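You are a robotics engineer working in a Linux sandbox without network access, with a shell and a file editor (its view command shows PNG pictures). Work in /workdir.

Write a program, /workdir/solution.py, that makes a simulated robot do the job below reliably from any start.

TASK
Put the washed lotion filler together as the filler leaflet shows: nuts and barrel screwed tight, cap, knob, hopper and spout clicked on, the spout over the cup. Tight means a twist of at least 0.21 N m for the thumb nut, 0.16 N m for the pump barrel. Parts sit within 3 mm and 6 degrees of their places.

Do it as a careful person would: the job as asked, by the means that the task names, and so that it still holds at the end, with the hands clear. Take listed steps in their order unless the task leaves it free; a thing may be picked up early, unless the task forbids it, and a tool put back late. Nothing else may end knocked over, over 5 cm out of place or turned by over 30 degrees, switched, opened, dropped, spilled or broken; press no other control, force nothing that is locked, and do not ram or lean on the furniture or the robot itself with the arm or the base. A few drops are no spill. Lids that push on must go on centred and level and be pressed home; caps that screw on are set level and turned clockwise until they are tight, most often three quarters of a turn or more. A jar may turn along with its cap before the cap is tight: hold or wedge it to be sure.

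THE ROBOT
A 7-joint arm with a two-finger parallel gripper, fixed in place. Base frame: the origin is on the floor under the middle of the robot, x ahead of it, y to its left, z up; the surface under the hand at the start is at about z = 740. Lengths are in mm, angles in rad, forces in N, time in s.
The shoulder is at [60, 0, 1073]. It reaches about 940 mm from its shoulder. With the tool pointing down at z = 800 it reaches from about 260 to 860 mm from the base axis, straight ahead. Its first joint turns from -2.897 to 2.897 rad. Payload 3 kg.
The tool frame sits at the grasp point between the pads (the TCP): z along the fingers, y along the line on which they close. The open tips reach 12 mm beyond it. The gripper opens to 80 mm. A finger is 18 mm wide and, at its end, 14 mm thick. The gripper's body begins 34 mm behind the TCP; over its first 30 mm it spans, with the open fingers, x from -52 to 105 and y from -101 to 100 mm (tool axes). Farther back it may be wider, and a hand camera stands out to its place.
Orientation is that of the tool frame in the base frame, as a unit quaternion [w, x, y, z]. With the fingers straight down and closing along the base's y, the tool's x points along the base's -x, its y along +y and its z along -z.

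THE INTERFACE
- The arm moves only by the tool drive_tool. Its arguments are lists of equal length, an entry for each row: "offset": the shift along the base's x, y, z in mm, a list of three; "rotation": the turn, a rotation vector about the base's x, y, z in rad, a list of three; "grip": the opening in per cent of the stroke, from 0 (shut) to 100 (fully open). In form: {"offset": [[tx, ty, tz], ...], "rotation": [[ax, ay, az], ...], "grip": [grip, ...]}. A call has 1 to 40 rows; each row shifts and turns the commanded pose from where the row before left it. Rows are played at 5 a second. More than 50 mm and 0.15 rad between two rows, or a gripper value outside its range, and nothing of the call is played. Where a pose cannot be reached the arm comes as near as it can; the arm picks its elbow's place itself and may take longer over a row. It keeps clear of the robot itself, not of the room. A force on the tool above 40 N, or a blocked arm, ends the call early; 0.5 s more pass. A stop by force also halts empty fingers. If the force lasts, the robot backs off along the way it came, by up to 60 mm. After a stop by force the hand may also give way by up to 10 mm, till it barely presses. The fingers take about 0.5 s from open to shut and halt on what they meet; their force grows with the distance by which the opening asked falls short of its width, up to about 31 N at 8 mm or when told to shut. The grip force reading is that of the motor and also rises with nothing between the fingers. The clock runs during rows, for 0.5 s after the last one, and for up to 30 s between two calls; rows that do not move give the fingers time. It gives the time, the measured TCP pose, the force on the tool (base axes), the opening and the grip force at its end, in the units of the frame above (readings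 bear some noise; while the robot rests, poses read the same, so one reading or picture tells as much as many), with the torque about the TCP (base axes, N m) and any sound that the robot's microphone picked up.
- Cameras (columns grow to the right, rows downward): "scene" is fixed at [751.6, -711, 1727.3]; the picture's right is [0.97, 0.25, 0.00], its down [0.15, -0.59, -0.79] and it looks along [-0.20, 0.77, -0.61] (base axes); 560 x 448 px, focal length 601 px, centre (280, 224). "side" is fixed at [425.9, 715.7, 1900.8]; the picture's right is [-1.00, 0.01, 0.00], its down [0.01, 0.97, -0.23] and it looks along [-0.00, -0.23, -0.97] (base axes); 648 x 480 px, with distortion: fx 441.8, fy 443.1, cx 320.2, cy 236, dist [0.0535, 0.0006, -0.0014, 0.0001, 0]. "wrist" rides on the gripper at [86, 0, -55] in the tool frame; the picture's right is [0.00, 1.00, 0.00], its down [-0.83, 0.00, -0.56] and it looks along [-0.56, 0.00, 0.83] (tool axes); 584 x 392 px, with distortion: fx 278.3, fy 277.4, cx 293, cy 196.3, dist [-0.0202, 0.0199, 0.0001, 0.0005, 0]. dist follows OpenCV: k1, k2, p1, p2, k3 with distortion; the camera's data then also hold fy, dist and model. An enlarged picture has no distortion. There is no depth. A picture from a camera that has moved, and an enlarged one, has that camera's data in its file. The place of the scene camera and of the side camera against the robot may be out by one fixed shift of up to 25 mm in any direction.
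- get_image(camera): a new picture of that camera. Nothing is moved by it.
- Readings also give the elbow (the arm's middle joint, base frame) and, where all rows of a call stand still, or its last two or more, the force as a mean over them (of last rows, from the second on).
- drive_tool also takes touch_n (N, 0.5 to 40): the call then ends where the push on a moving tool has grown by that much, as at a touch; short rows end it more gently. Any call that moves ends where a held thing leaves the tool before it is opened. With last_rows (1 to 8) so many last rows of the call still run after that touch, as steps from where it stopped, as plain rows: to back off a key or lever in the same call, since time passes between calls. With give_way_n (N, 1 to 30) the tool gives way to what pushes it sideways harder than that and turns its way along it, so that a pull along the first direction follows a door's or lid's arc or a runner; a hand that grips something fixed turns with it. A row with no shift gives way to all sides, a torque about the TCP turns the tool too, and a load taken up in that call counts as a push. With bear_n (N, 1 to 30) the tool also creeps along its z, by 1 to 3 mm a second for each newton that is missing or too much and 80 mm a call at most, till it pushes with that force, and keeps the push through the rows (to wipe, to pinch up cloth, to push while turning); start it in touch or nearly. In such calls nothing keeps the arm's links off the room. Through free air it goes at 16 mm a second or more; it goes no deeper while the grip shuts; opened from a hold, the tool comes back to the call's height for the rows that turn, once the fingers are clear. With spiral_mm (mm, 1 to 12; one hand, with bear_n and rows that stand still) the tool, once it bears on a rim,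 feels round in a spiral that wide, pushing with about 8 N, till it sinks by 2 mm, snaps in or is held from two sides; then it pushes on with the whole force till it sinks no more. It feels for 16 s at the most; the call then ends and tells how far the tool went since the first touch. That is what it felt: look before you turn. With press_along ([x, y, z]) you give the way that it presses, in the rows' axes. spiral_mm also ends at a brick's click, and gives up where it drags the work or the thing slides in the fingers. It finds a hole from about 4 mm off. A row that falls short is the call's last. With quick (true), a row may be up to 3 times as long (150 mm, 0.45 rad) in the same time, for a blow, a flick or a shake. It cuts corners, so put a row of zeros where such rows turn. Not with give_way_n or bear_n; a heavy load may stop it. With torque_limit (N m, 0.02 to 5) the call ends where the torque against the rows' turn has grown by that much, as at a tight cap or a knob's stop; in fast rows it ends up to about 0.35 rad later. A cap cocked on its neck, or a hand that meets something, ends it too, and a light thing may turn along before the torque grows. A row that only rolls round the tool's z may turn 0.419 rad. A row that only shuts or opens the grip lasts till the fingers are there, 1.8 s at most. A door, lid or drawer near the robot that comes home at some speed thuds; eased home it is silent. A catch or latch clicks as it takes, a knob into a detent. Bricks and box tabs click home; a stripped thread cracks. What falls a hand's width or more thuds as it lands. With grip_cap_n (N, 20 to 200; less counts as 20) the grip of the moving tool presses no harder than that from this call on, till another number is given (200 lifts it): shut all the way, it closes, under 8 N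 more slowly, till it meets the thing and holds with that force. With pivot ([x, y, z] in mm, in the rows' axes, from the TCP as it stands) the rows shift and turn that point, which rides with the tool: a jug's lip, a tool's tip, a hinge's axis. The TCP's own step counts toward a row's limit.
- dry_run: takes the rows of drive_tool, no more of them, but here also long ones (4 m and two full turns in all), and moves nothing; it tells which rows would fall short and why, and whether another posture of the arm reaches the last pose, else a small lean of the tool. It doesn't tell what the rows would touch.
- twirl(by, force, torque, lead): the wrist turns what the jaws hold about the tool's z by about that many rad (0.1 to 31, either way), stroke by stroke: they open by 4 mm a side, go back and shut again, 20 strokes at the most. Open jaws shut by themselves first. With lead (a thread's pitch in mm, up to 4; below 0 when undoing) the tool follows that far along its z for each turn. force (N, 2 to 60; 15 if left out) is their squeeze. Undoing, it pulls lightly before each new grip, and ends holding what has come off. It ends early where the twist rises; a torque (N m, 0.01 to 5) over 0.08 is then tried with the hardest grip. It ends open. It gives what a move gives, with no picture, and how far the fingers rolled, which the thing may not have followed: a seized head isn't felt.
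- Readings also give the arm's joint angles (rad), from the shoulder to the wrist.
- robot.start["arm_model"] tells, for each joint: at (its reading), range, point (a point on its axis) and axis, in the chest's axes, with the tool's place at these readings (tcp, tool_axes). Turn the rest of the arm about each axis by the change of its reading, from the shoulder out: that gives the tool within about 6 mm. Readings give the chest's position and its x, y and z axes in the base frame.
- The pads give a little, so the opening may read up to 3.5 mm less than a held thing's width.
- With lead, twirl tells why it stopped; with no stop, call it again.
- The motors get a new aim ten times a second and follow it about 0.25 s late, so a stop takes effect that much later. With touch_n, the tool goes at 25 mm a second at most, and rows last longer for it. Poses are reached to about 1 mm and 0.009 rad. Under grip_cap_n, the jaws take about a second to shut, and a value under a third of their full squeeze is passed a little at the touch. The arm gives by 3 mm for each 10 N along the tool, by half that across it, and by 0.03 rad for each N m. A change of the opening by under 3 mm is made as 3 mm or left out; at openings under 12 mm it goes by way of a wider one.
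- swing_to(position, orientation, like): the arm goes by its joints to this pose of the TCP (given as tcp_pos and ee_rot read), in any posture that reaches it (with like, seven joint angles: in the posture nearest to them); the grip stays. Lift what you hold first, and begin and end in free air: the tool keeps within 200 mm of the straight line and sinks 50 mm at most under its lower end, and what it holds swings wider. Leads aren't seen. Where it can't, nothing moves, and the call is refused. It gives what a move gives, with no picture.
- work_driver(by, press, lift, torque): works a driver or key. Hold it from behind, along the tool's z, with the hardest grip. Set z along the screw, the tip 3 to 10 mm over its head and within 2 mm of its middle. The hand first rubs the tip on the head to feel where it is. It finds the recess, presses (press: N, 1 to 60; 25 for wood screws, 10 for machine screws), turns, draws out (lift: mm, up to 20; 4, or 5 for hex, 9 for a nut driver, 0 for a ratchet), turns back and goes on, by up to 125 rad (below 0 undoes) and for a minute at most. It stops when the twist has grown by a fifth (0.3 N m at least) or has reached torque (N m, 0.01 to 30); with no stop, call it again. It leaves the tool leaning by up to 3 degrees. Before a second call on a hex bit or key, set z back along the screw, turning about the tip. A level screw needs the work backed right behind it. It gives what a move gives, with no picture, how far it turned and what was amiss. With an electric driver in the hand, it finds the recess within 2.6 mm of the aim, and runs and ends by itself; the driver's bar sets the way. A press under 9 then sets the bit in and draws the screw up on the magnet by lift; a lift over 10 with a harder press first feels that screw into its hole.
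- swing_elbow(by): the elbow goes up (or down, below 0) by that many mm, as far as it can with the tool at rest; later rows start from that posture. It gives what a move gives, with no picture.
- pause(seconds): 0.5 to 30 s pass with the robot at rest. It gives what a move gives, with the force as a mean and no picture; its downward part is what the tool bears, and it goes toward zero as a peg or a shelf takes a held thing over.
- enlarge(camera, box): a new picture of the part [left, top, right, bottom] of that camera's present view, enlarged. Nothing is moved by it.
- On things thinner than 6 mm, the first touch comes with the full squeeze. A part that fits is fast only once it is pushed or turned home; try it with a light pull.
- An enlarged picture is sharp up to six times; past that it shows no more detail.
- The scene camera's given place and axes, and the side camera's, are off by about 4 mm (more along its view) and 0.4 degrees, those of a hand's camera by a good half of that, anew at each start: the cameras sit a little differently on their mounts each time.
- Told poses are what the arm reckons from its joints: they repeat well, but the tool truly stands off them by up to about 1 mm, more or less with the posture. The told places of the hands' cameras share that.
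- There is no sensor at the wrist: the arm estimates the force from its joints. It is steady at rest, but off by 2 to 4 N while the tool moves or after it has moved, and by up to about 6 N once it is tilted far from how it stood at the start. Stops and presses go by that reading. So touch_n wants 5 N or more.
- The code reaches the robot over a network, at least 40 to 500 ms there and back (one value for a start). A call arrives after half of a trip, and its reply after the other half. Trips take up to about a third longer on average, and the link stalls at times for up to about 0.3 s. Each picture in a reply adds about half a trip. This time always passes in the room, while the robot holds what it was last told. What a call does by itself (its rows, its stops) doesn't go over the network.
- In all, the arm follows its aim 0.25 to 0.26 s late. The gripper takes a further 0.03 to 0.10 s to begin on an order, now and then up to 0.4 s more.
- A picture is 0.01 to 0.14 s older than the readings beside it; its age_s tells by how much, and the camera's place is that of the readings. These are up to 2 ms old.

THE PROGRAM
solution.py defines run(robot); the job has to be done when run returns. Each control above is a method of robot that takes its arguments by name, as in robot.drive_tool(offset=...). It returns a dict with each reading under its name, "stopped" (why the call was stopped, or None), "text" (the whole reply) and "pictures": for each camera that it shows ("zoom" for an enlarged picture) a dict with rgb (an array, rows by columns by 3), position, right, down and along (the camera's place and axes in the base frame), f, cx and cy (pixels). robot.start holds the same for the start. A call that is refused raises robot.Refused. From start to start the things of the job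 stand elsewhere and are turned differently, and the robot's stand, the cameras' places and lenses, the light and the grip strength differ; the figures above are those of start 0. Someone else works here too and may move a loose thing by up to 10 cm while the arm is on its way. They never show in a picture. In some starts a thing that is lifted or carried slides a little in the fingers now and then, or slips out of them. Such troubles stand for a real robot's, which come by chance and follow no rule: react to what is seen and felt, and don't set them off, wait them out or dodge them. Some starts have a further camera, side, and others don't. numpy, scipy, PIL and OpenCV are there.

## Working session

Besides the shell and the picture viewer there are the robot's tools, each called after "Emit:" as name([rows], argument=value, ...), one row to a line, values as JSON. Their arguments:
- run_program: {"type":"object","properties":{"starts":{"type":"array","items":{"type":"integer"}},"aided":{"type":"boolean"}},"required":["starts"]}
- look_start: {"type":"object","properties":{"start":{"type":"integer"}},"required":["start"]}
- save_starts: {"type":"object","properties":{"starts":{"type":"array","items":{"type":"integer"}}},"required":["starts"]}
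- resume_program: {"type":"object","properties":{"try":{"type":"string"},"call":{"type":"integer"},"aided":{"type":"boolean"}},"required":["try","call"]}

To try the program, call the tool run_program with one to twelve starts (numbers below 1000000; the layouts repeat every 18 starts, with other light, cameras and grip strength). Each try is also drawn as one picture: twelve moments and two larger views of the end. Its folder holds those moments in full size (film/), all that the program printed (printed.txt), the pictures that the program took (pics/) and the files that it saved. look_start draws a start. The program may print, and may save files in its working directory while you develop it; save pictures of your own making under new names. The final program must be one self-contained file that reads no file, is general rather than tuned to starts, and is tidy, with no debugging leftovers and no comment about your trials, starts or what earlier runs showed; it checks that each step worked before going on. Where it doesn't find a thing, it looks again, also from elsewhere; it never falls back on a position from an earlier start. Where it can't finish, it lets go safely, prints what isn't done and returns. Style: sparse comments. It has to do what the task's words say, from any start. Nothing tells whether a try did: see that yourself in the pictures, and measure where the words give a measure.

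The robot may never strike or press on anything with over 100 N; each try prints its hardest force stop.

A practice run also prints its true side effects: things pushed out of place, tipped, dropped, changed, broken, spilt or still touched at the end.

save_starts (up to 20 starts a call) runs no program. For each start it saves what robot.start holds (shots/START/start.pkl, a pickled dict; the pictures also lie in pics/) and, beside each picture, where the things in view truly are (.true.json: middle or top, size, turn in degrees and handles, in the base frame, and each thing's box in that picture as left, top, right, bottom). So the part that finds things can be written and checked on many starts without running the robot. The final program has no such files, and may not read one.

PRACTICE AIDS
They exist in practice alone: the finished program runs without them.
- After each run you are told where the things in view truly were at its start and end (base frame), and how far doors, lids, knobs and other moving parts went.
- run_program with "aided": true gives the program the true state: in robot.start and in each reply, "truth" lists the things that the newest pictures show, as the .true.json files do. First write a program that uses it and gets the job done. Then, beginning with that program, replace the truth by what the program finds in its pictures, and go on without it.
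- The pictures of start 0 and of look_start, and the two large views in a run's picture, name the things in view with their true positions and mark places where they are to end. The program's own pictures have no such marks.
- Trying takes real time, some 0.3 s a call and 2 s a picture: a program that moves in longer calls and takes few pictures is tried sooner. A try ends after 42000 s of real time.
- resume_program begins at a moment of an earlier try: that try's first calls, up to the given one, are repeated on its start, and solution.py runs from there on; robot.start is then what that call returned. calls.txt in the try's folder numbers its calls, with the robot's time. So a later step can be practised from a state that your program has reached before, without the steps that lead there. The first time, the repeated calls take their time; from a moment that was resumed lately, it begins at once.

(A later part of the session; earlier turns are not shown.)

```bash
cd /workdir; awk -F'[][ ]+' '$2>=520 && $2<=765' runs/057_start150/log.txt | grep -v 'travel.*1100\. *\]\|trim\| tray \[' | cut -c1-250
```

```text
[520 1495s] travel [527.52 134.3  981.89] tops [982. 982.] miss [0.88 0.27] astray 3
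[521 1495s]   target piston [ 0.  0. 20.] [  41. -102.   20.] moved [-0.08  0.12 -0.21] yaw 37.04 score 0.91 seen 0.30
[522 1497s] travel [486.17 236.38 981.68] tops [982. 982.] miss [0.48 0.11] astray 4
[523 1497s]   in hand knob [-0.23  0.04  0.16] [-0.2  -0.02  0.  ] score 0.79 seen 0.74
[527 1506s]   sink gap -1.47 off [0.47 0.59] [-1.  -1.6  4.1]
[535 1518s]    > drive_tool {} | ft_force: [0.2, -1.6, 17.9] mean force: [-0.2, -1.74, 18.31] opening: 31.0 heard: snap
[535 1518s]   pressed 1.4 [ 0.65 -0.24 13.96] snap
[540 1526s]   confirm knob [ 0.1  -0.1  -0.38] [0.04 0.03 0.  ] score 0.92 seen 1.00
[540 1526s]    truth knob [486.0, 237.0, 939.0] [926.0, 953.0] yaw -38.0 tilt 0 
[540 1526s] == mark cup cpu 64
[540 1526s] plan cup merit 0.62 seat (array([ 0.  ,  0.  , 24.75]), 0.46, [12.0, 12.0], [0.62])
[542 1535s] travel [486.37  -9.02 836.96] tops [1015.  905.] miss [0.71 0.26] astray 1
[543 1535s]   sight cup [453.12  -5.99 743.99] z[  0.   0. 100.] yaw-122.7 moved [ 0.01  1.44 -1.02] score 1.00 seen 1.00
[545 1539s]   sight cup [453.22  -6.1  744.45] z[  0.   0. 100.] yaw-122.7 moved [ 0.1  -0.11  0.46] score 0.95 seen 1.00
[550 1549s]   gripped cup 50.6 40.7 off [-0.66  0.28 -0.03] [-0.6  -0.52 -0.57]
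[552 1551s]   in hand cup [-0.04 -0.01 -0.54] [0.04 0.42 0.02] score 0.94 seen 0.93
[553 1555s] travel [619.01 151.97 801.19] tops [803. 801.] miss [0.26 0.5 ] astray 1
[557 1564s] travel [487.83 143.18 801.19] tops [881. 881.] miss [0.74 0.5 ] astray 3
[558 1564s]   target base [ 43. -57.  20.] [-88. -66.  20.] moved [-0.33  1.15  0.75] yaw 37.04 score 0.88 seen 0.32
[561 1575s] travel [575.31 210.6  801.94] tops [901. 901.] miss [0.81 0.45] astray 4
[562 1575s]   in hand cup [-0.03 -0.02  0.03] [ 0.04 -0.05  0.02] score 0.93 seen 0.93
[565 1580s]    > drive_tool {'touch_n': 7} | ft_force: [-0.5, -2.0, -0.1] opening: 50.6 stopped in row 4: the force on the tool changed by as much as was asked; the commanded pose now lies on the row's line, as far along as the tool got
[565 1580s]   sink gap 2.98 off [ 0.64 -0.47] [-0.5 -2.  -0.1]
[566 1582s]    > drive_tool {'touch_n': 12} | ft_force: [-0.9, -1.3, -1.4] opening: 50.6 stopped in row 4: the force on the tool changed by as much as was asked; the commanded pose now lies on the row's line, as far along as the tool got
[566 1582s]   sink gap 2.58 off [ 0.4  -0.53] [-0.9 -1.3 -1.4]
[567 1600s]    > drive_tool {'bear_n': 9, 'spiral_mm': 3} | ft_force: [-0.6, 9.0, 12.4] mean force: [1.37, -4.44, 5.32] opening: 50.4 the tool went since the first touch: [-0.9, -1.3, -0.2]
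[568 1601s]   sink gap -0.91 off [-1.01 -1.04] [-1.3  9.9 16.5]
[572 1607s]   confirm cup [-0.89  0.03 -1.13] [ 0.04 -0.09  0.  ] score 0.97 seen 1.00
[572 1607s]    truth cup [575.0, 209.0, 762.0] [751.0, 773.0] yaw -142.0 tilt 0 
[572 1607s] == mark spout cpu 67
[572 1607s] plan spout merit 0.05 via cover [531.75 268.2  796.05] z[  0.   0. 100.] yaw-173.0 (array([-4.86,  0.49, 22.49]), 0.95, [12.0, 12.0], [0.18, 0.34, 0.18])
[576 1625s] travel [ 593.26 -129.07  822.79] tops [905. 905.] miss [0.44 0.79] astray 8
[577 1625s]   sight spout [ 592.41 -194.97  756.4 ] z[ 2.24 99.97  0.  ] yaw178.7 moved [ 0.57  0.2  -0.5 ] score 0.89 seen 0.94
[579 1629s]   sight spout [ 592.45 -194.96  756.5 ] z[ 2.24 99.97  0.  ] yaw178.7 moved [0.04 0.   0.11] score 0.87 seen 0.89
[582 1636s]   gripped spout 23.2 41.0 off [ 0.16 -0.58 -0.14] [-1.34  0.13  0.22]
[584 1639s]   in hand spout [ 0.17 -0.07  0.04] [-0.17  0.33 -0.08] score 0.92 seen 0.55
[585 1646s] travel [563.78 241.94 851.95] tops [797. 852.] miss [0.97 0.48] astray 92
[587 1648s] travel [534.84 340.22 881.95] tops [855. 882.] miss [1.17 0.75] astray 91
[588 1648s]   target cover [ 27. -26.  20.] [-2. 72. 50.] moved [-0.83  0.97 -0.46] yaw 37.04 score 0.83 seen 0.27
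[591 1659s] travel [535.52 269.2  851.49] tops [971. 971.] miss [1.12 0.62] astray 98
[592 1659s]   in hand spout [ 0.21 -0.03 -0.08] [ 0.01  0.32 -0.18] score 0.91 seen 0.55
[595 1666s]   sink gap -0.12 off [-0.81  0.04] [-1.5  1.  -1.2]
[600 1680s] travel [ 509.91  231.5  1080.  ] tops [ 911. 1080.] miss [0.91 0.71] astray 79
[601 1683s] plan spout merit 0.08 seat (array([  0.  , -49.4 ,  59.16]), 0.2, [12.0, 12.0], [0.08])
[602 1688s] travel [522.36 333.01 927.09] tops [1068.  927.] miss [0.58 0.28] astray 9
[603 1688s]   sight spout [530.74 268.3  794.35] z[-1.3   7.26 99.73] yaw-172.9 moved [ 0.43 -0.6  -0.22] score 0.90 seen 1.00
[605 1692s]   sight spout [530.82 268.19 793.98] z[-1.43  7.92 99.68] yaw-172.9 moved [ 0.08 -0.11 -0.38] score 0.89 seen 1.00
[610 1702s]   gripped spout 8.2 41.9 off [0.35 0.04 0.16] [-1.95 -1.18  0.94]
[611 1704s]    > drive_tool {} | ft_force: [0.0, -1.1, 0.6] opening: 4.0 stopped in row 5: the force on the tool passed its limit at 40 N (the readings are from after the stop); the commanded pose is now the measured one
[611 1704s] !! spout: the arm stopped on its way: stopped in row 5: the force on the tool passed its limit at 40 N (the readings are from after the stop); the commanded pose is now the measured one
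[614 1710s] travel [ 477.    293.37 1080.  ] tops [ 904. 1080.] miss [0.67 0.84] astray 2
[638 1749s]   base 0.59 -> 0.75 [-1.02 -1.68 -0.01] 0.07
[638 1749s] survey: stray ['spout'] missing [] spout [530.6  269.8  793.45] z[ -0.14  -0.14 100.  ] yaw-171.0
[640 1765s] travel [526.89 292.83 929.93] tops [1097.  970.] miss [2.29 0.47] astray 4
[642 1769s] travel [526.89 292.83 929.93] tops [929. 930.] miss [2.1 0.8] astray 11
[646 1780s] travel [526.89 292.83 929.93] tops [988. 988.] miss [1.31 0.63] astray 17
[647 1780s]    identify 0.08:0.88 0.08:0.88 1.51:0.25 0.08:0.88 0.06:0.35 0.22:0.38 1.64:0.30
[647 1780s]   examine spout [530.6  269.8  793.45] 3 views: [530.87 268.68 793.94] z[-1.7   7.86 99.68] yaw-170.9 score 0.88 seen 0.92
[647 1780s]    truth spout [525.0, 306.0, 826.0] [788.0, 864.0] yaw -171.0 tilt 5 
[647 1780s]   confirm spout [0.64 0.57 0.08] [-4.14  1.7  -0.87] score 0.65 seen 0.67
[647 1780s]    truth spout [525.0, 306.0, 826.0] [788.0, 864.0] yaw -171.0 tilt 5 
[650 1822s] travel [503.24 316.27 877.36] tops [997. 997.] miss [1.6  0.47] astray 42
[651 1824s]    > drive_tool {'touch_n': 12} | ft_force: [-0.7, -0.1, 2.8] opening: 12.0 stopped in row 6: the force on the tool changed by as much as was asked; the commanded pose now lies on the row's line, as far along as the tool got
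[651 1824s] !! spout: the arm stopped on its way: stopped in row 6: the force on the tool changed by as much as was asked; the commanded pose now lies on the row's line, as far along as the tool got
[653 1830s] travel [ 479.41  289.43 1080.  ] tops [ 883. 1080.] miss [2.57 0.67] astray 11
[678 1871s]   base 0.80 -> 0.80 [ 0.05  0.27 -0.14] 0.02
[678 1871s] survey: stray [] missing []
[680 1882s] travel [503.24 316.27 877.36] tops [1097.  905.] miss [2.66 0.39] astray 5
[681 1885s]    > drive_tool {'touch_n': 12} | ft_force: [0.0, -0.2, 2.3] opening: 12.4 stopped in row 7: the force on the tool changed by as much as was asked; the commanded pose now lies on the row's line, as far along as the tool got
[681 1885s] !! spout: the arm stopped on its way: stopped in row 7: the force on the tool changed by as much as was asked; the commanded pose now lies on the row's line, as far along as the tool got
[684 1892s] travel [ 483.1   283.22 1080.  ] tops [ 885. 1080.] miss [1.06 0.19] astray 1
[708 1931s]   base 0.80 -> 0.81 [-0.01  0.26 -0.11] -0.03
[708 1931s] survey: stray [] missing []
[710 1946s] travel [503.24 316.27 877.36] tops [1099.  985.] miss [1.56 0.17] astray 21
[711 1948s]    > drive_tool {'touch_n': 12} | ft_force: [-2.4, -3.3, 2.0] opening: 11.8 heard: snap stopped in row 7: the force on the tool changed by as much as was asked; the commanded pose now lies on the row's line, as far along as the tool got
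[711 1948s] !! spout: the arm stopped on its way: stopped in row 7: the force on the tool changed by as much as was asked; the commanded pose now lies on the row's line, as far along as the tool got
[714 1956s] travel [ 482.24  284.68 1080.  ] tops [ 887. 1080.] miss [0.54 1.26] astray 4
[738 1995s]   base 0.82 -> 0.82 [ 0.08  0.07 -0.07] 0.02
[738 1995s] survey: stray [] missing []
[738 1995s] == mark hopper cpu 120
[738 1995s] plan hopper merit 0.69 seat (array([  0.  ,   0.  , 103.55]), 0.2, [12.0, 12.0], [0.69])
[740 2008s] travel [467.6  522.03 922.05] tops [1097.  942.] miss [2.09 1.6 ] astray 30
[741 2008s]   sight hopper [457.32 511.66 744.08] z[  0.  -0. 100.] yaw45.1 moved [-0.24  0.63 -0.92] score 0.93 seen 1.00
[743 2012s]   sight hopper [457.25 511.72 744.19] z[  0.  -0. 100.] yaw45.1 moved [-0.07  0.07  0.11] score 0.92 seen 1.00
[748 2022s]   gripped hopper 58.0 40.6 off [ 0.6   0.17 -0.06] [-0.28 -1.55 -0.23]
[750 2024s]   in hand hopper [ 0.01 -0.   -0.08] [-0.29  0.33 -0.06] score 0.97 seen 0.99
[753 2040s] travel [447.18 163.68 959.67] tops [1082. 1082.] miss [1.02 0.47] astray 8
[756 2045s] travel [385.66 245.61 929.67] tops [958. 950.] miss [0.57 1.06] astray 5
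[757 2045s]   target cover [  5. -38.  50.] [-57.  44.  20.] moved [ 0.79  1.17 -1.06] yaw 37.11 score 0.94 seen 0.22
[760 2056s] travel [443.27 202.55 928.61] tops [1049. 1049.] miss [0.35 0.51] astray 3
[761 2056s]   in hand hopper [-0.14  0.01  0.07] [-0.16 -0.18 -0.03] score 0.92 seen 0.99
[764 2062s]    > drive_tool {'touch_n': 7} | ft_force: [-0.2, -1.9, 1.0] opening: 58.0 stopped in row 5: the force on the tool changed by as much as was asked; the commanded pose now lies on the row's line, as far along as the tool got
[764 2062s]   sink gap -0.48 off [-0.21  0.19] [-0.2 -1.9  1. ]
```

View /workdir/runs/057_start150/film.png

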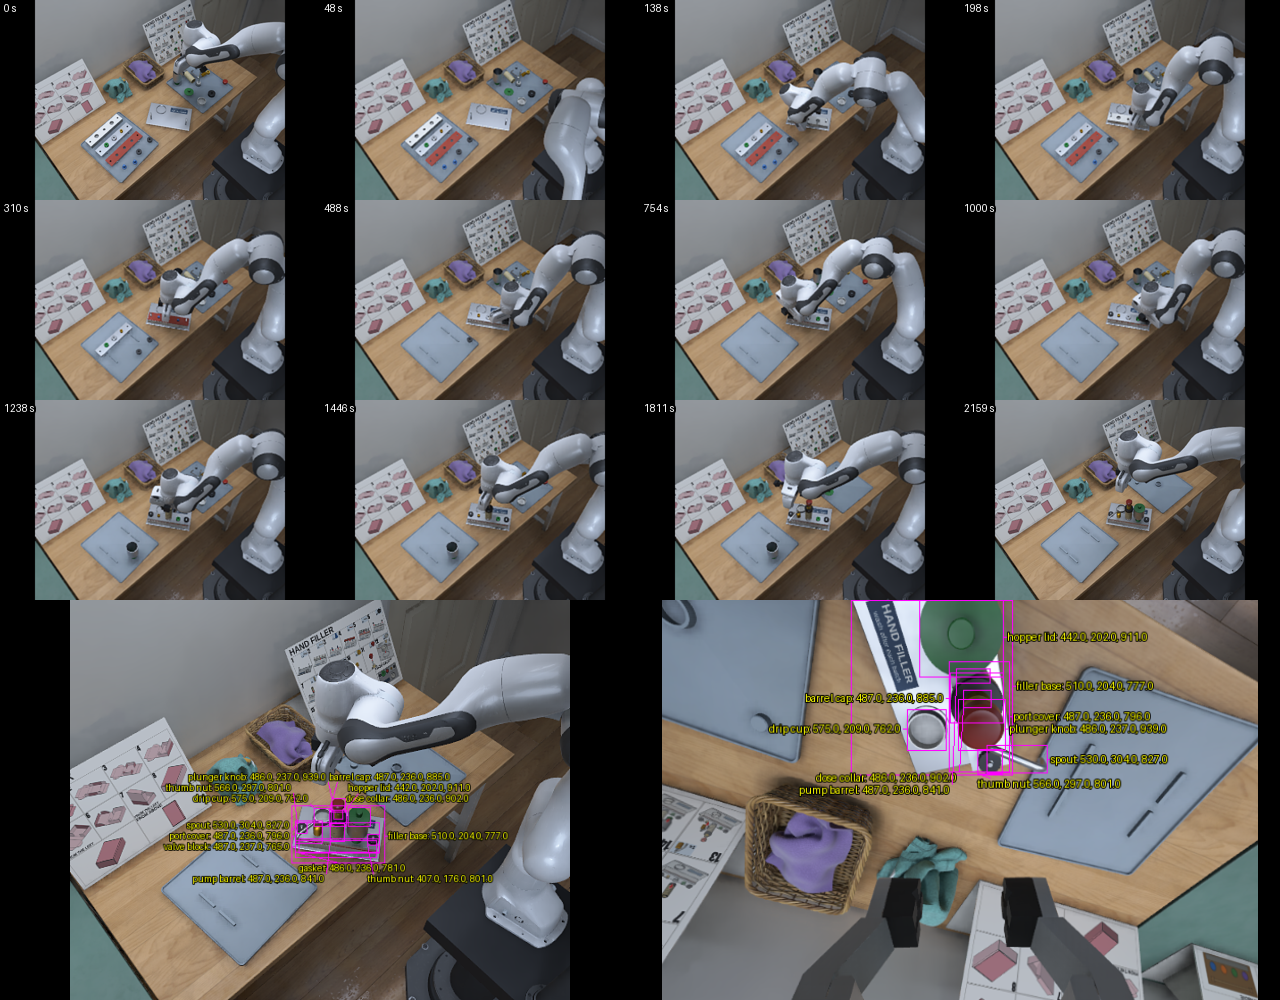

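```bash
cd /workdir; for r in 151:606:735 156:36:112 148:630:745; do IFS=: read s a b <<< $r; echo == $s; awk -F'[][ ]+' "\$2>=$a && \$2<=$b" runs/057_start$s/log.txt | grep -v 'travel\|trim\| tray \[\|in hand\|sight\|  base 0' | sed 's/the commanded pose.*//; s/the force on the tool//' | cut -c1-190; done; grep -n "passed its limit" runs/057_start156/log.txt | cut -c1-200
```

```text
== 151
[613 1459s]    > drive_tool {'touch_n': 6} | ft_force: [0.6, 1.4, -0.8] opening: 11.8 stopped in row 7:  changed by as much as was asked; 
[613 1459s]   tips touch 2.0 [-0.62 -0.17 -0.76]
[619 1466s]    > drive_tool {} | ft_force: [1.3, 2.9, 9.9] mean force: [1.33, 2.68, 9.9] opening: 11.8 heard: snap
[619 1466s]   pressed 1.6 [ 1.25  1.1  11.16] snap
[623 1472s]   confirm spout [-0.28 -0.03  0.07] [ 0.19 -0.19 -5.91] score 0.95 seen 0.90
[623 1472s]    truth spout [404.0, 479.0, 827.0] [793.0, 861.0] yaw -58.0 tilt 0 
[623 1472s]   confirm spout [-0.28 -0.03  0.07] [ 0.19 -0.19 -5.91] score 0.95 seen 0.90
[623 1472s]    truth spout [404.0, 479.0, 827.0] [793.0, 861.0] yaw -58.0 tilt 0 
[623 1472s] !! spout: the spout is not home
[650 1507s] survey: stray [] missing []
[661 1540s]    identify 0.01:0.84 0.01:0.84 1.43:0.23 0.01:0.84 0.16:0.42 1.52:0.29 1.46:0.29
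[661 1540s]   examine spout [433.85 496.43 792.18] 3 views: [433.01 496.87 792.25] z[  0.41  -0.29 100.  ] yaw-58.4 score 0.84 seen 0.85
[661 1540s]    truth spout [404.0, 479.0, 827.0] [793.0, 861.0] yaw -58.0 tilt 0 
[661 1540s]   confirm spout [-0.56 -0.28  0.19] [-0.09  0.26 -6.1 ] score 0.84 seen 0.85
[661 1540s]    truth spout [404.0, 479.0, 827.0] [793.0, 861.0] yaw -58.0 tilt 0 
[661 1540s]   confirm spout [-0.56 -0.28  0.19] [-0.09  0.26 -6.1 ] score 0.84 seen 0.85
[661 1540s]    truth spout [404.0, 479.0, 827.0] [793.0, 861.0] yaw -58.0 tilt 0 
[664 1578s] plan spout merit 0.16 seat (array([ 3.94,  0.39, 23.51]), 0.72, [12.0, 12.0], [0.16])
[673 1594s]   gripped spout 23.2 33.8 off [-0.15 -0.08  0.43] [-0.5   3.05 -1.89]
[674 1596s]    > drive_tool {} | ft_force: [-0.5, 2.2, -2.7] opening: 23.2 heard: pop
[683 1609s]   target cover [-27. -27.  50.] [51. 50. 50.] moved [-0.83 -0.64  0.21] yaw -52.32 score 0.88 seen 0.25
[691 1623s]    > drive_tool {'touch_n': 7} | ft_force: [0.6, 1.8, -0.6] opening: 23.2 stopped in row 6:  changed by as much as was asked; 
[691 1623s]   sink gap -0.32 off [0.15 0.24] [ 0.6  1.8 -0.6]
[697 1630s]    > drive_tool {} | ft_force: [-0.5, 2.6, 9.8] mean force: [-0.51, 2.53, 10.09] opening: 23.2 heard: snap
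[697 1630s]   pressed 1.5 [-0.71  0.91 10.52] snap
[702 1637s]   confirm spout [-0.11 -0.15  0.02] [-0.17  0.09  0.08] score 0.86 seen 0.84
[702 1637s]    truth spout [405.0, 476.0, 827.0] [793.0, 861.0] yaw -52.0 tilt 0 
[702 1637s] == mark hopper cpu 107
[702 1637s] plan hopper merit 0.80 seat (array([  0.  ,   0.  , 103.55]), 0.2, [12.0, 12.0], [0.8])
[712 1653s]   gripped hopper 57.0 34.4 off [ 0.04 -0.37 -0.57] [ 0.27 -0.03 -1.99]
[720 1669s]   target cover [-30.  23.  50.] [-109.  -15.   20.] moved [ 0.63 -0.24  0.25] yaw -52.32 score 0.94 seen 0.24
[727 1683s]   sink gap -0.67 off [0.32 0.25] [ 0.3 -0.4  0.5]
== 156
[41 78s]   gripped block 49.9 29.5 off [-0.47  0.07 -0.34] [1.1  0.04 1.07]
[42 80s]    > drive_tool {} | ft_force: [1.4, 0.5, -0.2] opening: 0.0 stopped in row 7: the held thing left the tool; 
[42 80s] !! block: the block slipped out of the fingers
[69 115s] survey: stray ['block'] missing [] block [208.85 778.58 744.82] z[  0.   0. 100.] yaw-48.0
[76 140s]    identify 0.00:0.89 0.00:0.89 0.00:0.89 0.00:0.33 0.00:0.33 0.00:0.31 0.00:0.31
[76 140s]   examine block [208.85 778.58 744.82] 3 views: [210.78 778.04 744.85] z[  0.   0. 100.] yaw-48.2 score 0.89 seen 0.98
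[76 140s]    truth block [210.0, 777.0, 759.0] [745.0, 773.0] yaw -48.0 tilt 0 
[78 149s] plan block merit 0.54 seat (array([ 0.,  0., 22.]), 0.0, [12.0, 12.0], [0.54])
[88 166s]   gripped block 49.9 30.0 off [-0.02 -0.11 -0.86] [ 0.42 -0.18 -0.03]
[94 176s]   target base [110.   1.  50.] [   1. -110.   20.] moved [ 1.07 -0.48  0.72] yaw -44.37 score 0.82 seen 0.43
[98 181s]    > drive_tool {'touch_n': 7} | ft_force: [0.1, -1.2, 1.6] opening: 49.9 stopped in row 8:  changed by as much as was asked; 
[98 181s]   sink gap 40.91 off [0.16 0.79] [ 0.1 -1.2  1.6]
[99 182s]    > drive_tool {'touch_n': 12} | ft_force: [-0.4, -0.6, -2.8] opening: 49.9 stopped in row 3:  changed by as much as was asked; 
[99 182s]   sink gap 39.71 off [0.06 0.69] [-0.4 -0.6 -2.8]
[100 192s]    > drive_tool {'bear_n': 9, 'spiral_mm': 3} | ft_force: [-1.6, -0.9, -1.8] mean force: [0.15, -1.9, 2.4] opening: 49.9 the tool went since the first touch: [1.3, -0.7, -1.5] sto
[101 193s]   sink gap -2.79 off [1.36 0.19] [-1.2 -0.9 -2.7]
[105 198s]   confirm block [ 0.8   0.97 -0.76] [-0.73  0.13  0.02] score 0.95 seen 0.74
[105 198s]    truth block [326.0, 483.0, 765.0] [751.0, 779.0] yaw -44.0 tilt 0 
[105 198s] == mark valve 1 cpu 37
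[107 203s] plan valve 1 merit 0.52 seat (array([ 0. ,  0. , 32.5]), 0.0, [12.0, 12.0], [0.52])
== 148
[632 1642s] !! replan spout 0.87 -> 0.00
[633 1644s] plan spout merit 0.03 via None [519.61 210.5  757.01] z[  -0. -100.   -0.] yaw-0.0 (array([-5.97,  0.6 , 19.  ]), 1.57, [12.0, 12.0], [0.45, 0.18, 0.23, 0.18])
[635 1652s] !! replan spout 0.25 -> 0.05
[639 1660s] plan spout merit 0.03 via None [ 59.48 635.01 756.96] z[100.  -0.  -0.] yaw90.0 (array([ -6.86, -30.61,  62.1 ]), 1.57, [12.0, 12.0], [0.25, 0.18, 0.08])
[644 1674s] !! replan spout 0.76 -> 0.00
[645 1678s] plan spout merit 0.03 via None [ 59.48 635.01 756.96] z[100.  -0.  -0.] yaw90.0 (array([-7.96,  0.8 , 19.01]), 1.57, [12.0, 12.0], [0.24, 0.18, 0.08])
[653 1703s]   gripped spout 26.2 38.8 off [ 0.7  -0.64 -0.58] [-0.25  1.94 -0.49]
[655 1707s] !! spout: the fingers shut to 26 mm on the spout
[683 1746s] survey: stray [] missing []
[691 1767s]    identify 1.49:0.73 1.49:0.73 1.57:0.13 1.49:0.73 1.49:0.73 1.57:0.11 1.57:0.28
[691 1767s]   examine spout [734.44 157.26 750.72] 3 views: [736.06 155.15 752.78] z[-73.3  -67.58   7.75] yaw-93.4 score 0.73 seen 1.00
[691 1767s]    truth spout [687.0, 156.0, 752.0] [734.0, 770.0] yaw -94.0 tilt 86 
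[694 1804s] plan spout merit 0.04 via None [ 48.78 624.36 756.91] z[100.  -0.  -0.] yaw90.0 (array([ -6.86, -30.61,  62.1 ]), 1.57, [12.0, 12.0], [0.25, 0.21, 0.31, 0.22])
[699 1818s] !! replan spout 0.87 -> 0.00
[700 1822s] plan spout merit 0.01 via None [605.54 135.35 757.02] z[-50.  -86.6  -0. ] yaw-30.0 (array([-7.96,  0.8 , 19.01]), 1.57, [12.0, 12.0], [0.01, 0.2, 0.31, 0.22])
[704 1834s] !! replan spout 0.00 -> 0.00
[708 1843s] plan spout merit 0.00 seat None
[708 1843s] !! spout: there is no hold on the spout
[734 1879s] survey: stray [] missing []
[741 1899s]    identify 1.50:0.76 1.50:0.75 1.57:0.12 1.50:0.75 1.50:0.75 1.57:0.20 1.57:0.21
[741 1899s]   examine spout [735.1  157.61 751.92] 3 views: [736.16 155.07 752.61] z[-73.28 -67.62   7.51] yaw-93.4 score 0.76 seen 1.00
[741 1899s]    truth spout [687.0, 156.0, 752.0] [734.0, 770.0] yaw -94.0 tilt 86 
[744 1935s] plan spout merit 0.03 via None [ 48.84 624.51 757.01] z[100.  -0.  -0.] yaw90.0 (array([ -6.86, -30.61,  62.1 ]), 1.57, [12.0, 12.0], [0.25, 0.19, 0.31, 0.22])
154:[217 386s]    > drive_tool {} | ft_force: [0.5, -1.1, -1.6] mean force: [0.1, -1.12, 3.73] opening: 27.7 stopped in row 4: the force on the tool passed its limit at 46 N (the readings are from aft
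```

```bash
cd /workdir; grep -h -A1 "confirm spout" runs/049_*/log.txt runs/057_*/log.txt | grep confirm | awk '{print $(NF-2), $NF}' | sort | tr '\n' ';'
```

```text
0.65 0.67;0.68 0.88;0.70 0.93;0.78 0.93;0.84 0.80;0.84 0.85;0.84 0.85;0.85 0.80;0.86 0.84;0.86 0.86;0.87 0.84;0.88 0.86;0.88 0.93;0.88 0.94;0.88 1.00;0.90 0.85;0.90 0.85;0.90 0.94;0.91 0.86;0.92 0.84;0.92 0.86;0.93 0.84;0.93 1.00;0.93 1.00;0.94 0.84;0.94 0.87;0.94 0.92;0.94 1.00;0.95 0.86;0.95 0.87;0.95 0.90;0.95 0.90;0.95 1.00;0.95 1.00;0.95 1.00;0.96 0.87;0.96 0.87;0.96 0.87;0.96 0.87;0.96 0.87;0.96 1.00;
```

```bash
cd /workdir; for r in 156:196:224 148:620:660 148:692:708 151:588:613; do IFS=: read s a b <<< $r; echo == $s; awk -F'[][ ]+' "\$2>=$a && \$2<=$b" runs/057_start$s/log.txt | grep -v 'travel\| tray \[\|  base 0' | sed 's/the commanded pose.*//; s/the force on the tool//' | cut -c1-170; done; grep  "confirm spout.*score 0.[67]" runs/049_*/log.txt runs/057_*/log.txt | cut -c1-150
```

```text
== 156
[197 354s]   sight cover [152.2  726.67 752.73] z[  0.   0. 100.] yaw-48.4 moved [ 2.1  -0.15 -0.08] score 0.90 seen 0.84
[199 357s]   sight cover [152.18 726.74 752.37] z[  0.   0. 100.] yaw-48.4 moved [-0.03  0.07 -0.36] score 0.89 seen 0.84
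[200 359s]   trim [ 0.38 -0.42  0.  ] [ 1.21 -1.36  2.2 ]
[201 360s]   trim [-0.02 -0.32 -0.  ] [ 1.21 -1.36  2.2 ]
[203 364s]   gripped cover 27.7 29.6 off [ 0.23  0.23 -0.92] [ 0.25 -0.49  1.08]
[205 366s]   in hand cover [ 0.07 -0.06  0.32] [ 0.2  -0.11 -0.17] score 0.89 seen 0.65
[210 374s]   target base [72.  1. 20.] [ -1. 110.  20.] moved [-0.1  -0.03 -0.52] yaw -44.43 score 0.86 seen 0.47
[212 376s]   in hand cover [-0.02  0.02  0.03] [ 0.1  -0.03  0.02] score 0.90 seen 0.65
[213 378s]   trim [-0.21 -0.55  0.  ] [ 1.83 -1.8   0.86]
[214 379s]   trim [ 0.39 -0.25  0.  ] [-2.67  2.62  0.85]
[216 384s]   sink gap -1.13 off [-0.19  0.38] [ 0.5 -0.9  3.5]
[217 386s]    > drive_tool {} | ft_force: [0.5, -1.1, -1.6] mean force: [0.1, -1.12, 3.73] opening: 27.7 stopped in row 4:  passed its limit at 46 N (the readings are fro
[220 390s]   confirm cover [ 0.52  1.07 -1.19] [-0.32  0.12 -0.05] score 0.85 seen 0.79
[220 390s]    truth cover [326.0, 483.0, 796.0] [783.0, 809.0] yaw -44.0 tilt 0 
[220 390s] == mark nut 1 cpu 48
[222 394s] plan nut 1 merit 0.81 seat (array([ 0.  ,  0.  , 16.55]), 0.2, [12.0, 12.0], [0.81])
== 148
[621 1609s]   confirm cup [-0.56  0.34 -0.8 ] [-0.04  0.02  0.  ] score 0.91 seen 1.00
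[621 1609s]    truth cup [385.0, 401.0, 762.0] [751.0, 773.0] yaw -25.0 tilt 0 
[621 1609s] == mark spout cpu 63
[621 1609s] plan spout merit 0.03 via None [519.61 210.5  757.01] z[  -0. -100.   -0.] yaw-0.0 (array([-5.97,  0.6 , 19.  ]), 1.57, [12.0, 12.0], [0.87, 0.18, 0.23, 0.18]
[625 1623s]   sight spout [735.36 156.2  751.95] z[-73.97 -66.86   7.68] yaw-93.6 moved [ 2.54 -3.51 -5.01] score 0.82 seen 1.00
[625 1623s] !! replan spout 0.99 -> 0.10
[629 1631s] plan spout merit 0.03 via None [498.46 222.83 757.01] z[ 50.  -86.6  -0. ] yaw30.0 (array([ -6.86, -30.61,  62.1 ]), 1.57, [12.0, 12.0], [0.25, 0.18, 0.08])
[632 1642s]   sight spout [733.2  156.93 755.65] z[-72.77 -68.59  -0.  ] yaw-46.7 moved [-2.16  0.74  3.7 ] score 0.62 seen 0.83
[632 1642s] !! replan spout 0.87 -> 0.00
[633 1644s] plan spout merit 0.03 via None [519.61 210.5  757.01] z[  -0. -100.   -0.] yaw-0.0 (array([-5.97,  0.6 , 19.  ]), 1.57, [12.0, 12.0], [0.45, 0.18, 0.23, 0.18]
[635 1652s]   sight spout [735.18 155.97 751.63] z[-73.84 -66.99   7.76] yaw-94.7 moved [ 1.98 -0.96 -4.02] score 0.83 seen 1.00
[635 1652s] !! replan spout 0.25 -> 0.05
[639 1660s] plan spout merit 0.03 via None [ 59.48 635.01 756.96] z[100.  -0.  -0.] yaw90.0 (array([ -6.86, -30.61,  62.1 ]), 1.57, [12.0, 12.0], [0.25, 0.18, 0.08])
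[642 1670s]   sight spout [734.81 155.7  751.67] z[-73.75 -67.1    7.72] yaw-98.0 moved [-0.37 -0.27  0.04] score 0.78 seen 1.00
[644 1674s]   sight spout [734.96 156.24 752.85] z[-72.62 -68.75  -0.  ] yaw-46.6 moved [0.15 0.54 1.18] score 0.60 seen 0.86
[644 1674s] !! replan spout 0.76 -> 0.00
[645 1678s] plan spout merit 0.03 via None [ 59.48 635.01 756.96] z[100.  -0.  -0.] yaw90.0 (array([-7.96,  0.8 , 19.01]), 1.57, [12.0, 12.0], [0.24, 0.18, 0.08])
[647 1685s]   sight spout [735.22 156.21 751.58] z[-73.84 -66.98   7.79] yaw-95.1 moved [ 0.25 -0.03 -1.27] score 0.86 seen 1.00
[649 1689s]   sight spout [735.19 156.11 751.42] z[-73.87 -66.99   7.36] yaw-94.1 moved [-0.02 -0.1  -0.16] score 0.84 seen 1.00
[650 1693s]   trim [-1.16  0.42  0.07] [-4.37 -0.93  0.35]
[651 1695s]   trim [-0.24  0.03  0.02] [-4.6  -1.03  0.37]
[653 1703s]   gripped spout 26.2 38.8 off [ 0.7  -0.64 -0.58] [-0.25  1.94 -0.49]
[655 1707s] !! spout: the fingers shut to 26 mm on the spout
== 148
[694 1804s] plan spout merit 0.04 via None [ 48.78 624.36 756.91] z[100.  -0.  -0.] yaw90.0 (array([ -6.86, -30.61,  62.1 ]), 1.57, [12.0, 12.0], [0.25, 0.21, 0.31, 0.22]
[697 1814s]   sight spout [735.94 154.88 752.06] z[-72.91 -68.16   6.15] yaw-100.5 moved [-0.12 -0.27 -0.72] score 0.76 seen 1.00
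[699 1818s]   sight spout [735.76 155.36 752.81] z[-71.29 -70.13   0.  ] yaw-45.5 moved [-0.18  0.48  0.75] score 0.68 seen 0.60
[699 1818s] !! replan spout 0.87 -> 0.00
[700 1822s] plan spout merit 0.01 via None [605.54 135.35 757.02] z[-50.  -86.6  -0. ] yaw-30.0 (array([-7.96,  0.8 , 19.01]), 1.57, [12.0, 12.0], [0.01, 0.2, 0.31, 0.22]
[702 1830s]   sight spout [736.72 155.37 752.26] z[-72.79 -68.57   0.  ] yaw-46.7 moved [ 0.96  0.01 -0.55] score 0.77 seen 0.74
[704 1834s]   sight spout [736.82 155.51 751.87] z[-72.73 -68.63   0.  ] yaw-46.7 moved [ 0.1   0.14 -0.39] score 0.73 seen 0.73
[704 1834s] !! replan spout 0.00 -> 0.00
[708 1843s] plan spout merit 0.00 seat None
[708 1843s] !! spout: there is no hold on the spout
== 151
[593 1418s]   target cover [ -5. -38.  20.] [ 67. -87.  50.] moved [ 0.48 -0.5  -0.27] yaw -52.32 score 0.85 seen 0.24
[597 1425s]   in hand spout [-0.08  0.04  0.17] [-0.01 -0.07  0.05] score 0.92 seen 0.87
[598 1427s]   trim [0.56 0.26 0.  ] [ 0.7 -2.5  0. ]
[599 1428s]   trim [0.26 0.36 0.  ] [ 1.46 -4.13  0.  ]
[601 1432s]   sink gap -0.55 off [0.12 0.28] [-1.2 -2.9  3.4]
[605 1437s]   confirm spout [0.04 0.54 0.99] [ 3.99  0.26 -0.21] score 0.88 seen 1.00
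[605 1437s]    truth spout [404.0, 475.0, 826.0] [788.0, 864.0] yaw -52.0 tilt 5 
[610 1454s]   trim [-0.72 -0.92  0.  ] [3.87 4.7  0.  ]
[611 1456s]   trim [-0.82  0.08  0.  ] [ 2.5  -4.45  0.  ]
[612 1457s]   trim [-0.22  0.28  0.  ] [-6.56 -3.76  0.  ]
[613 1459s]    > drive_tool {'touch_n': 6} | ft_force: [0.6, 1.4, -0.8] opening: 11.8 stopped in row 7:  changed by as much as was asked; 
[613 1459s]   tips touch 2.0 [-0.62 -0.17 -0.76]
runs/049_start144/log.txt:[720 1890s]   confirm spout [-0.64  1.18  1.02] [ 4.42 -0.68  0.11] score 0.70 seen 0.93
runs/049_start144/log.txt:[759 1988s]   confirm spout [-1.16  1.54  1.  ] [ 4.55 -0.01 -0.05] score 0.78 seen 0.93
runs/049_start144/log.txt:[810 2148s]   confirm spout [-0.08 -0.26  1.61] [ 4.6   0.11 -0.42] score 0.68 seen 0.88
runs/057_start150/log.txt:[647 1780s]   confirm spout [0.64 0.57 0.08] [-4.14  1.7  -0.87] score 0.65 seen 0.67
```

```bash
cd /workdir; cat dev/spoutstat.py | head -20; python3 dev/spoutstat.py 057 049 2>&1 | cut -c1-200 | tail -30; grep -B1 "passed its limit" runs/0[345]*/log.txt | grep -v '^--' | sed 's/(the readings.*//; s/the force on the tool passed its//; s/ft_force.*opening/op/; s/runs.//; s/.log.txt//' | cut -c1-130 | grep -v "^03[0-5]" | tail -30
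```

```text
import glob,re,sys,numpy as np
num=lambda s:[float(x) for x in re.findall(r'-?\d+\.?\d*(?:e-?\d+)?',s)]
for d in sorted(glob.glob('/workdir/runs/0[3-9]*_start*')):
    try: L=open(d+'/log.txt').read().split('\n')
    except: continue
    step='';yaw=None;before=None;push=None;hold=''
    for l in L:
        if '== mark' in l: step=l.split('== mark')[1].split('cpu')[0].strip()
        if step!='spout': continue
        if 'plan spout' in l and ' seat ' in l: hold=re.sub(r'\s+',' ',l.split('array(')[1])[:34] if 'array' in l else ''
        if 'target cover' in l: yaw=float(l.split('yaw ')[1].split()[0])
        if 'tips touch' in l: push=num(l.split('tips touch')[1]); 
        if 'pressed' in l: pr=l.split('pressed')[1]
        if 'confirm spout' in l:
            v=num(l.split('confirm spout')[1])
            if push and yaw is not None:
                z=np.array(push[1:4]); az=(np.degrees(np.arctan2(z[1],z[0]))-yaw+180)%360-180
                print(d.split('/')[-1],int(d.split('start')[1])%18,hold,'| lean %.2f az %4.0f touch %.1f'%(np.arccos(min(1,-z[2])),az,push[0]),'| before',before[3:6],'after',v[3:6],re.sub(r'\s+',' ',pr)); push=None
            before=v
031_start40 4 [ 0. , -30.31, 59.62]), 0.6, [12.0 | lean 0.85 az -127 touch 2.2 | before [2.76, 0.03, -0.49] after [-0.43, 0.24, -4.37]  1.3 [-1.48 -1.16 13.51] 'snap'
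036_start45 9 [ 0. , -49.03, 59.26]), 0.33, [12. | lean 1.00 az -119 touch 1.0 | before [2.66, 0.49, -1.32] after [-0.07, 0.45, -5.29]  1.3 [-0.02 0.69 15.68] snap
036_start45 9 [ 0. , -48.67, 59.41]), 0.46, [12. | lean 1.00 az -104 touch 2.7 | before [2.34, -0.27, -0.15] after [-0.15, 0.37, 0.24]  1.9 [ 0.94 0.02 15.57] snap
038_start117 9 [ 0. , -49.03, 59.26]), 0.33, [12. | lean 1.00 az -119 touch 1.4 | before [2.74, 0.32, -0.56] after [-0.13, -0.18, -1.56]  1.5 [-0.19 0.08 10.56] snap
040_start116 8 [ 0. , -49.4 , 59.16]), 0.2, [12.0 | lean 1.00 az -126 touch 2.1 | before [4.15, -0.0, 0.75] after [-0.39, 0.14, -4.4]  1.3 [-0.21 0.25 15.18] snap
041_start108 0 [ 0. , -49.03, 59.26]), 0.33, [12. | lean 0.85 az -103 touch 1.3 | before [2.62, -0.11, 0.63] after [0.09, -0.02, 0.38]  1.2 [-0.26 -0.73 16.34] snap
041_start117 9 [ 0. , -49.03, 59.26]), 0.33, [12. | lean 1.00 az -104 touch 1.3 | before [2.76, -0.11, -1.1] after [-0.26, -0.26, -2.32]  0.8 [ 1.51 0.66 11.52] snap
041_start125 17 [ 0. , -49.03, 59.26]), 0.33, [12. | lean 1.00 az -107 touch 2.0 | before [2.71, -0.13, -0.03] after [-0.1, 0.09, 0.26]  1.4 [-0.69 1.27 13.67] snap
043_start132 6 [ 0. , -49.4 , 59.16]), 0.2, [12.0 | lean 1.00 az -127 touch 1.5 | before [4.44, -0.28, 0.21] after [-0.03, -0.46, -6.22]  1.3 [ 0.98 -0.81 20.39] snap
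043_start134 8 [ 0. , -49.03, 59.26]), 0.33, [12. | lean 1.00 az -110 touch 2.2 | before [2.21, -0.21, 0.53] after [-0.65, 0.46, 0.52]  1.4 [-0.71 0.61 9.5 ] snap
048_start135 9 [ 0. , -49.03, 59.26]), 0.33, [12. | lean 1.00 az -119 touch 1.0 | before [2.56, 0.75, -1.46] after [0.2, 0.1, -4.47]  1.7 [ 1.04 1.63 11.97] snap
048_start135 9 [ 0. , -49.03, 59.26]), 0.33, [12. | lean 0.00 az  136 touch 0.8 | before [2.2, 0.43, -0.49] after [0.88, -0.72, -0.32]  0.0 [ 0.01 0.23 34.95] 
048_start135 9 [ 0. , -49.03, 59.26]), 0.33, [12. | lean 1.00 az -119 touch 0.9 | before [4.7, 0.75, -0.63] after [-0.47, 0.15, -8.47]  1.2 [1.21 0.75 8.08] snap
048_start135 9 [ 0. , -48.67, 59.41]), 0.46, [12. | lean 1.00 az -119 touch 1.2 | before [2.52, 0.11, -0.3] after [0.1, 0.09, -5.17]  1.8 [-0.04 0.37 13.22] snap
048_start135 9 [ 0. , -49.03, 59.26]), 0.33, [12. | lean 1.00 az -104 touch 2.2 | before [2.36, 0.58, -1.05] after [0.01, -0.05, -1.38]  1.3 [-0.12 0.37 10.68] snap
049_start139 13 [ 0. , -49.03, 59.26]), 0.33, [12. | lean 1.00 az -105 touch 1.8 | before [2.68, 0.63, -1.36] after [0.09, -0.16, -3.04]  1.3 [-0.12 -0.09 13.26] snap
049_start141 15 [ 0. , -49.03, 59.26]), 0.33, [12. | lean 1.00 az -105 touch 1.2 | before [2.64, 0.14, -0.21] after [-0.55, -0.24, -1.43]  1.2 [ 0.55 -1.15 9.37] snap
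049_start144 0 [ 0. , -49.03, 59.26]), 0.33, [12. | lean 0.85 az -105 touch 0.9 | before [4.6, 0.11, -0.42] after [-1.32, -0.05, -3.49]  1.0 [-0.73 0.34 9.49] snap
057_start151 7 [ 0. , -49.4 , 59.16]), 0.2, [12.0 | lean 0.71 az -112 touch 2.0 | before [3.99, 0.26, -0.21] after [0.19, -0.19, -5.91]  1.6 [ 1.25 1.1 11.16] snap
057_start152 8 [ 0. , -49.03, 59.26]), 0.33, [12. | lean 1.00 az  -97 touch 1.6 | before [2.58, -0.27, 0.94] after [-1.31, 0.28, 1.09]  1.4 [-0.26 0.73 12.77] snap
057_start153 9 [ 0. , -49.03, 59.26]), 0.33, [12. | lean 1.00 az  -97 touch 1.6 | before [2.71, -0.61, 0.41] after [-0.31, -0.11, -0.44]  1.2 [-0.51 -0.64 15.27] snap
057_start157 13 [ 0. , -49.4 , 59.16]), 0.2, [12.0 | lean 1.00 az -105 touch 1.5 | before [4.27, -0.53, 0.42] after [-0.44, 0.26, -0.81]  1.4 [-0.08 -0.1 17.24] snap
057_start159 15 [ 0. , -48.67, 59.41]), 0.46, [12. | lean 1.00 az  -98 touch 2.8 | before [2.26, 0.61, -1.28] after [-0.63, -0.04, -2.13]  1.6 [-0.5 0.38 17.5 ] snap
036_start59-[616 1678s]   trim [-0.06 -0.51  0.  ] [2.15 0.53 0.  ]
036_start59:[618 1681s]    > drive_tool {'touch_n': 7} | op: 50.8 stopped in row 4:  limit at 40 N 
041_start114-[423 1266s]   trim [ 0.33 -0.45  0.  ] [ 2.65 -1.72  0.  ]
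041_start114:[425 1270s]    > drive_tool {} | op: 0.0 stopped in row 1:  limit at 56 N 
041_start125-[683 1733s]   trim [-1.22  0.28  0.  ] [4.28 1.   0.  ]
041_start125:[685 1736s]    > drive_tool {} | op: 0.0 stopped in row 1:  limit at 40 N 
043_start128-[462 1121s]   twirl rolled 45.0 dq7 1.56 [-0.62  2.47  0.88] 2
043_start128:[463 1124s]    > drive_tool {} | op: 45.6 stopped in row 15:  limit at 51 N 
043_start128:[463 1124s] !! nut 2: the arm stopped on its way: stopped in row 15:  limit at 51 N 
043_start128-[628 1788s]   twirl rolled 36.0 dq7 1.56 [0.64 6.61 1.3 ] 2
043_start128:[629 1791s]    > drive_tool {} | op: 44.9 stopped in row 15:  limit at 43 N 
043_start128:[629 1791s] !! nut 2: the arm stopped on its way: stopped in row 15:  limit at 43 N 
043_start128-[772 2195s]   twirl rolled 37.8 dq7 1.54 [2.91 5.93 1.25] 2
043_start128:[773 2199s]    > drive_tool {} | op: 44.9 stopped in row 15:  limit at 40 N 
043_start128:[773 2199s] !! nut 2: the arm stopped on its way: stopped in row 15:  limit at 40 N 
043_start128-[891 2600s]   twirl rolled 46.7 dq7 1.56 [1.5  4.75 1.49] 2
043_start128:[892 2604s]    > drive_tool {} | op: 45.6 stopped in row 16:  limit at 43 N 
043_start128:[892 2604s] !! nut 2: the arm stopped on its way: stopped in row 16:  limit at 43 N 
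043_start129-[180 352s]   trim [-0.73  0.4   0.  ] [ 4.5  -4.21 -0.32]
043_start129:[182 356s]    > drive_tool {'touch_n': 7} | op: 27.7 stopped in row 6:  limit at 60 N 
057_start150-[610 1702s]   gripped spout 8.2 41.9 off [0.35 0.04 0.16] [-1.95 -1.18  0.94]
057_start150:[611 1704s]    > drive_tool {} | op: 4.0 stopped in row 5:  limit at 40 N 
057_start150:[611 1704s] !! spout: the arm stopped on its way: stopped in row 5:  limit at 40 N 
057_start156-[216 384s]   sink gap -1.13 off [-0.19  0.38] [ 0.5 -0.9  3.5]
057_start156:[217 386s]    > drive_tool {} | op: 27.7 stopped in row 4:  limit at 46 N 
```

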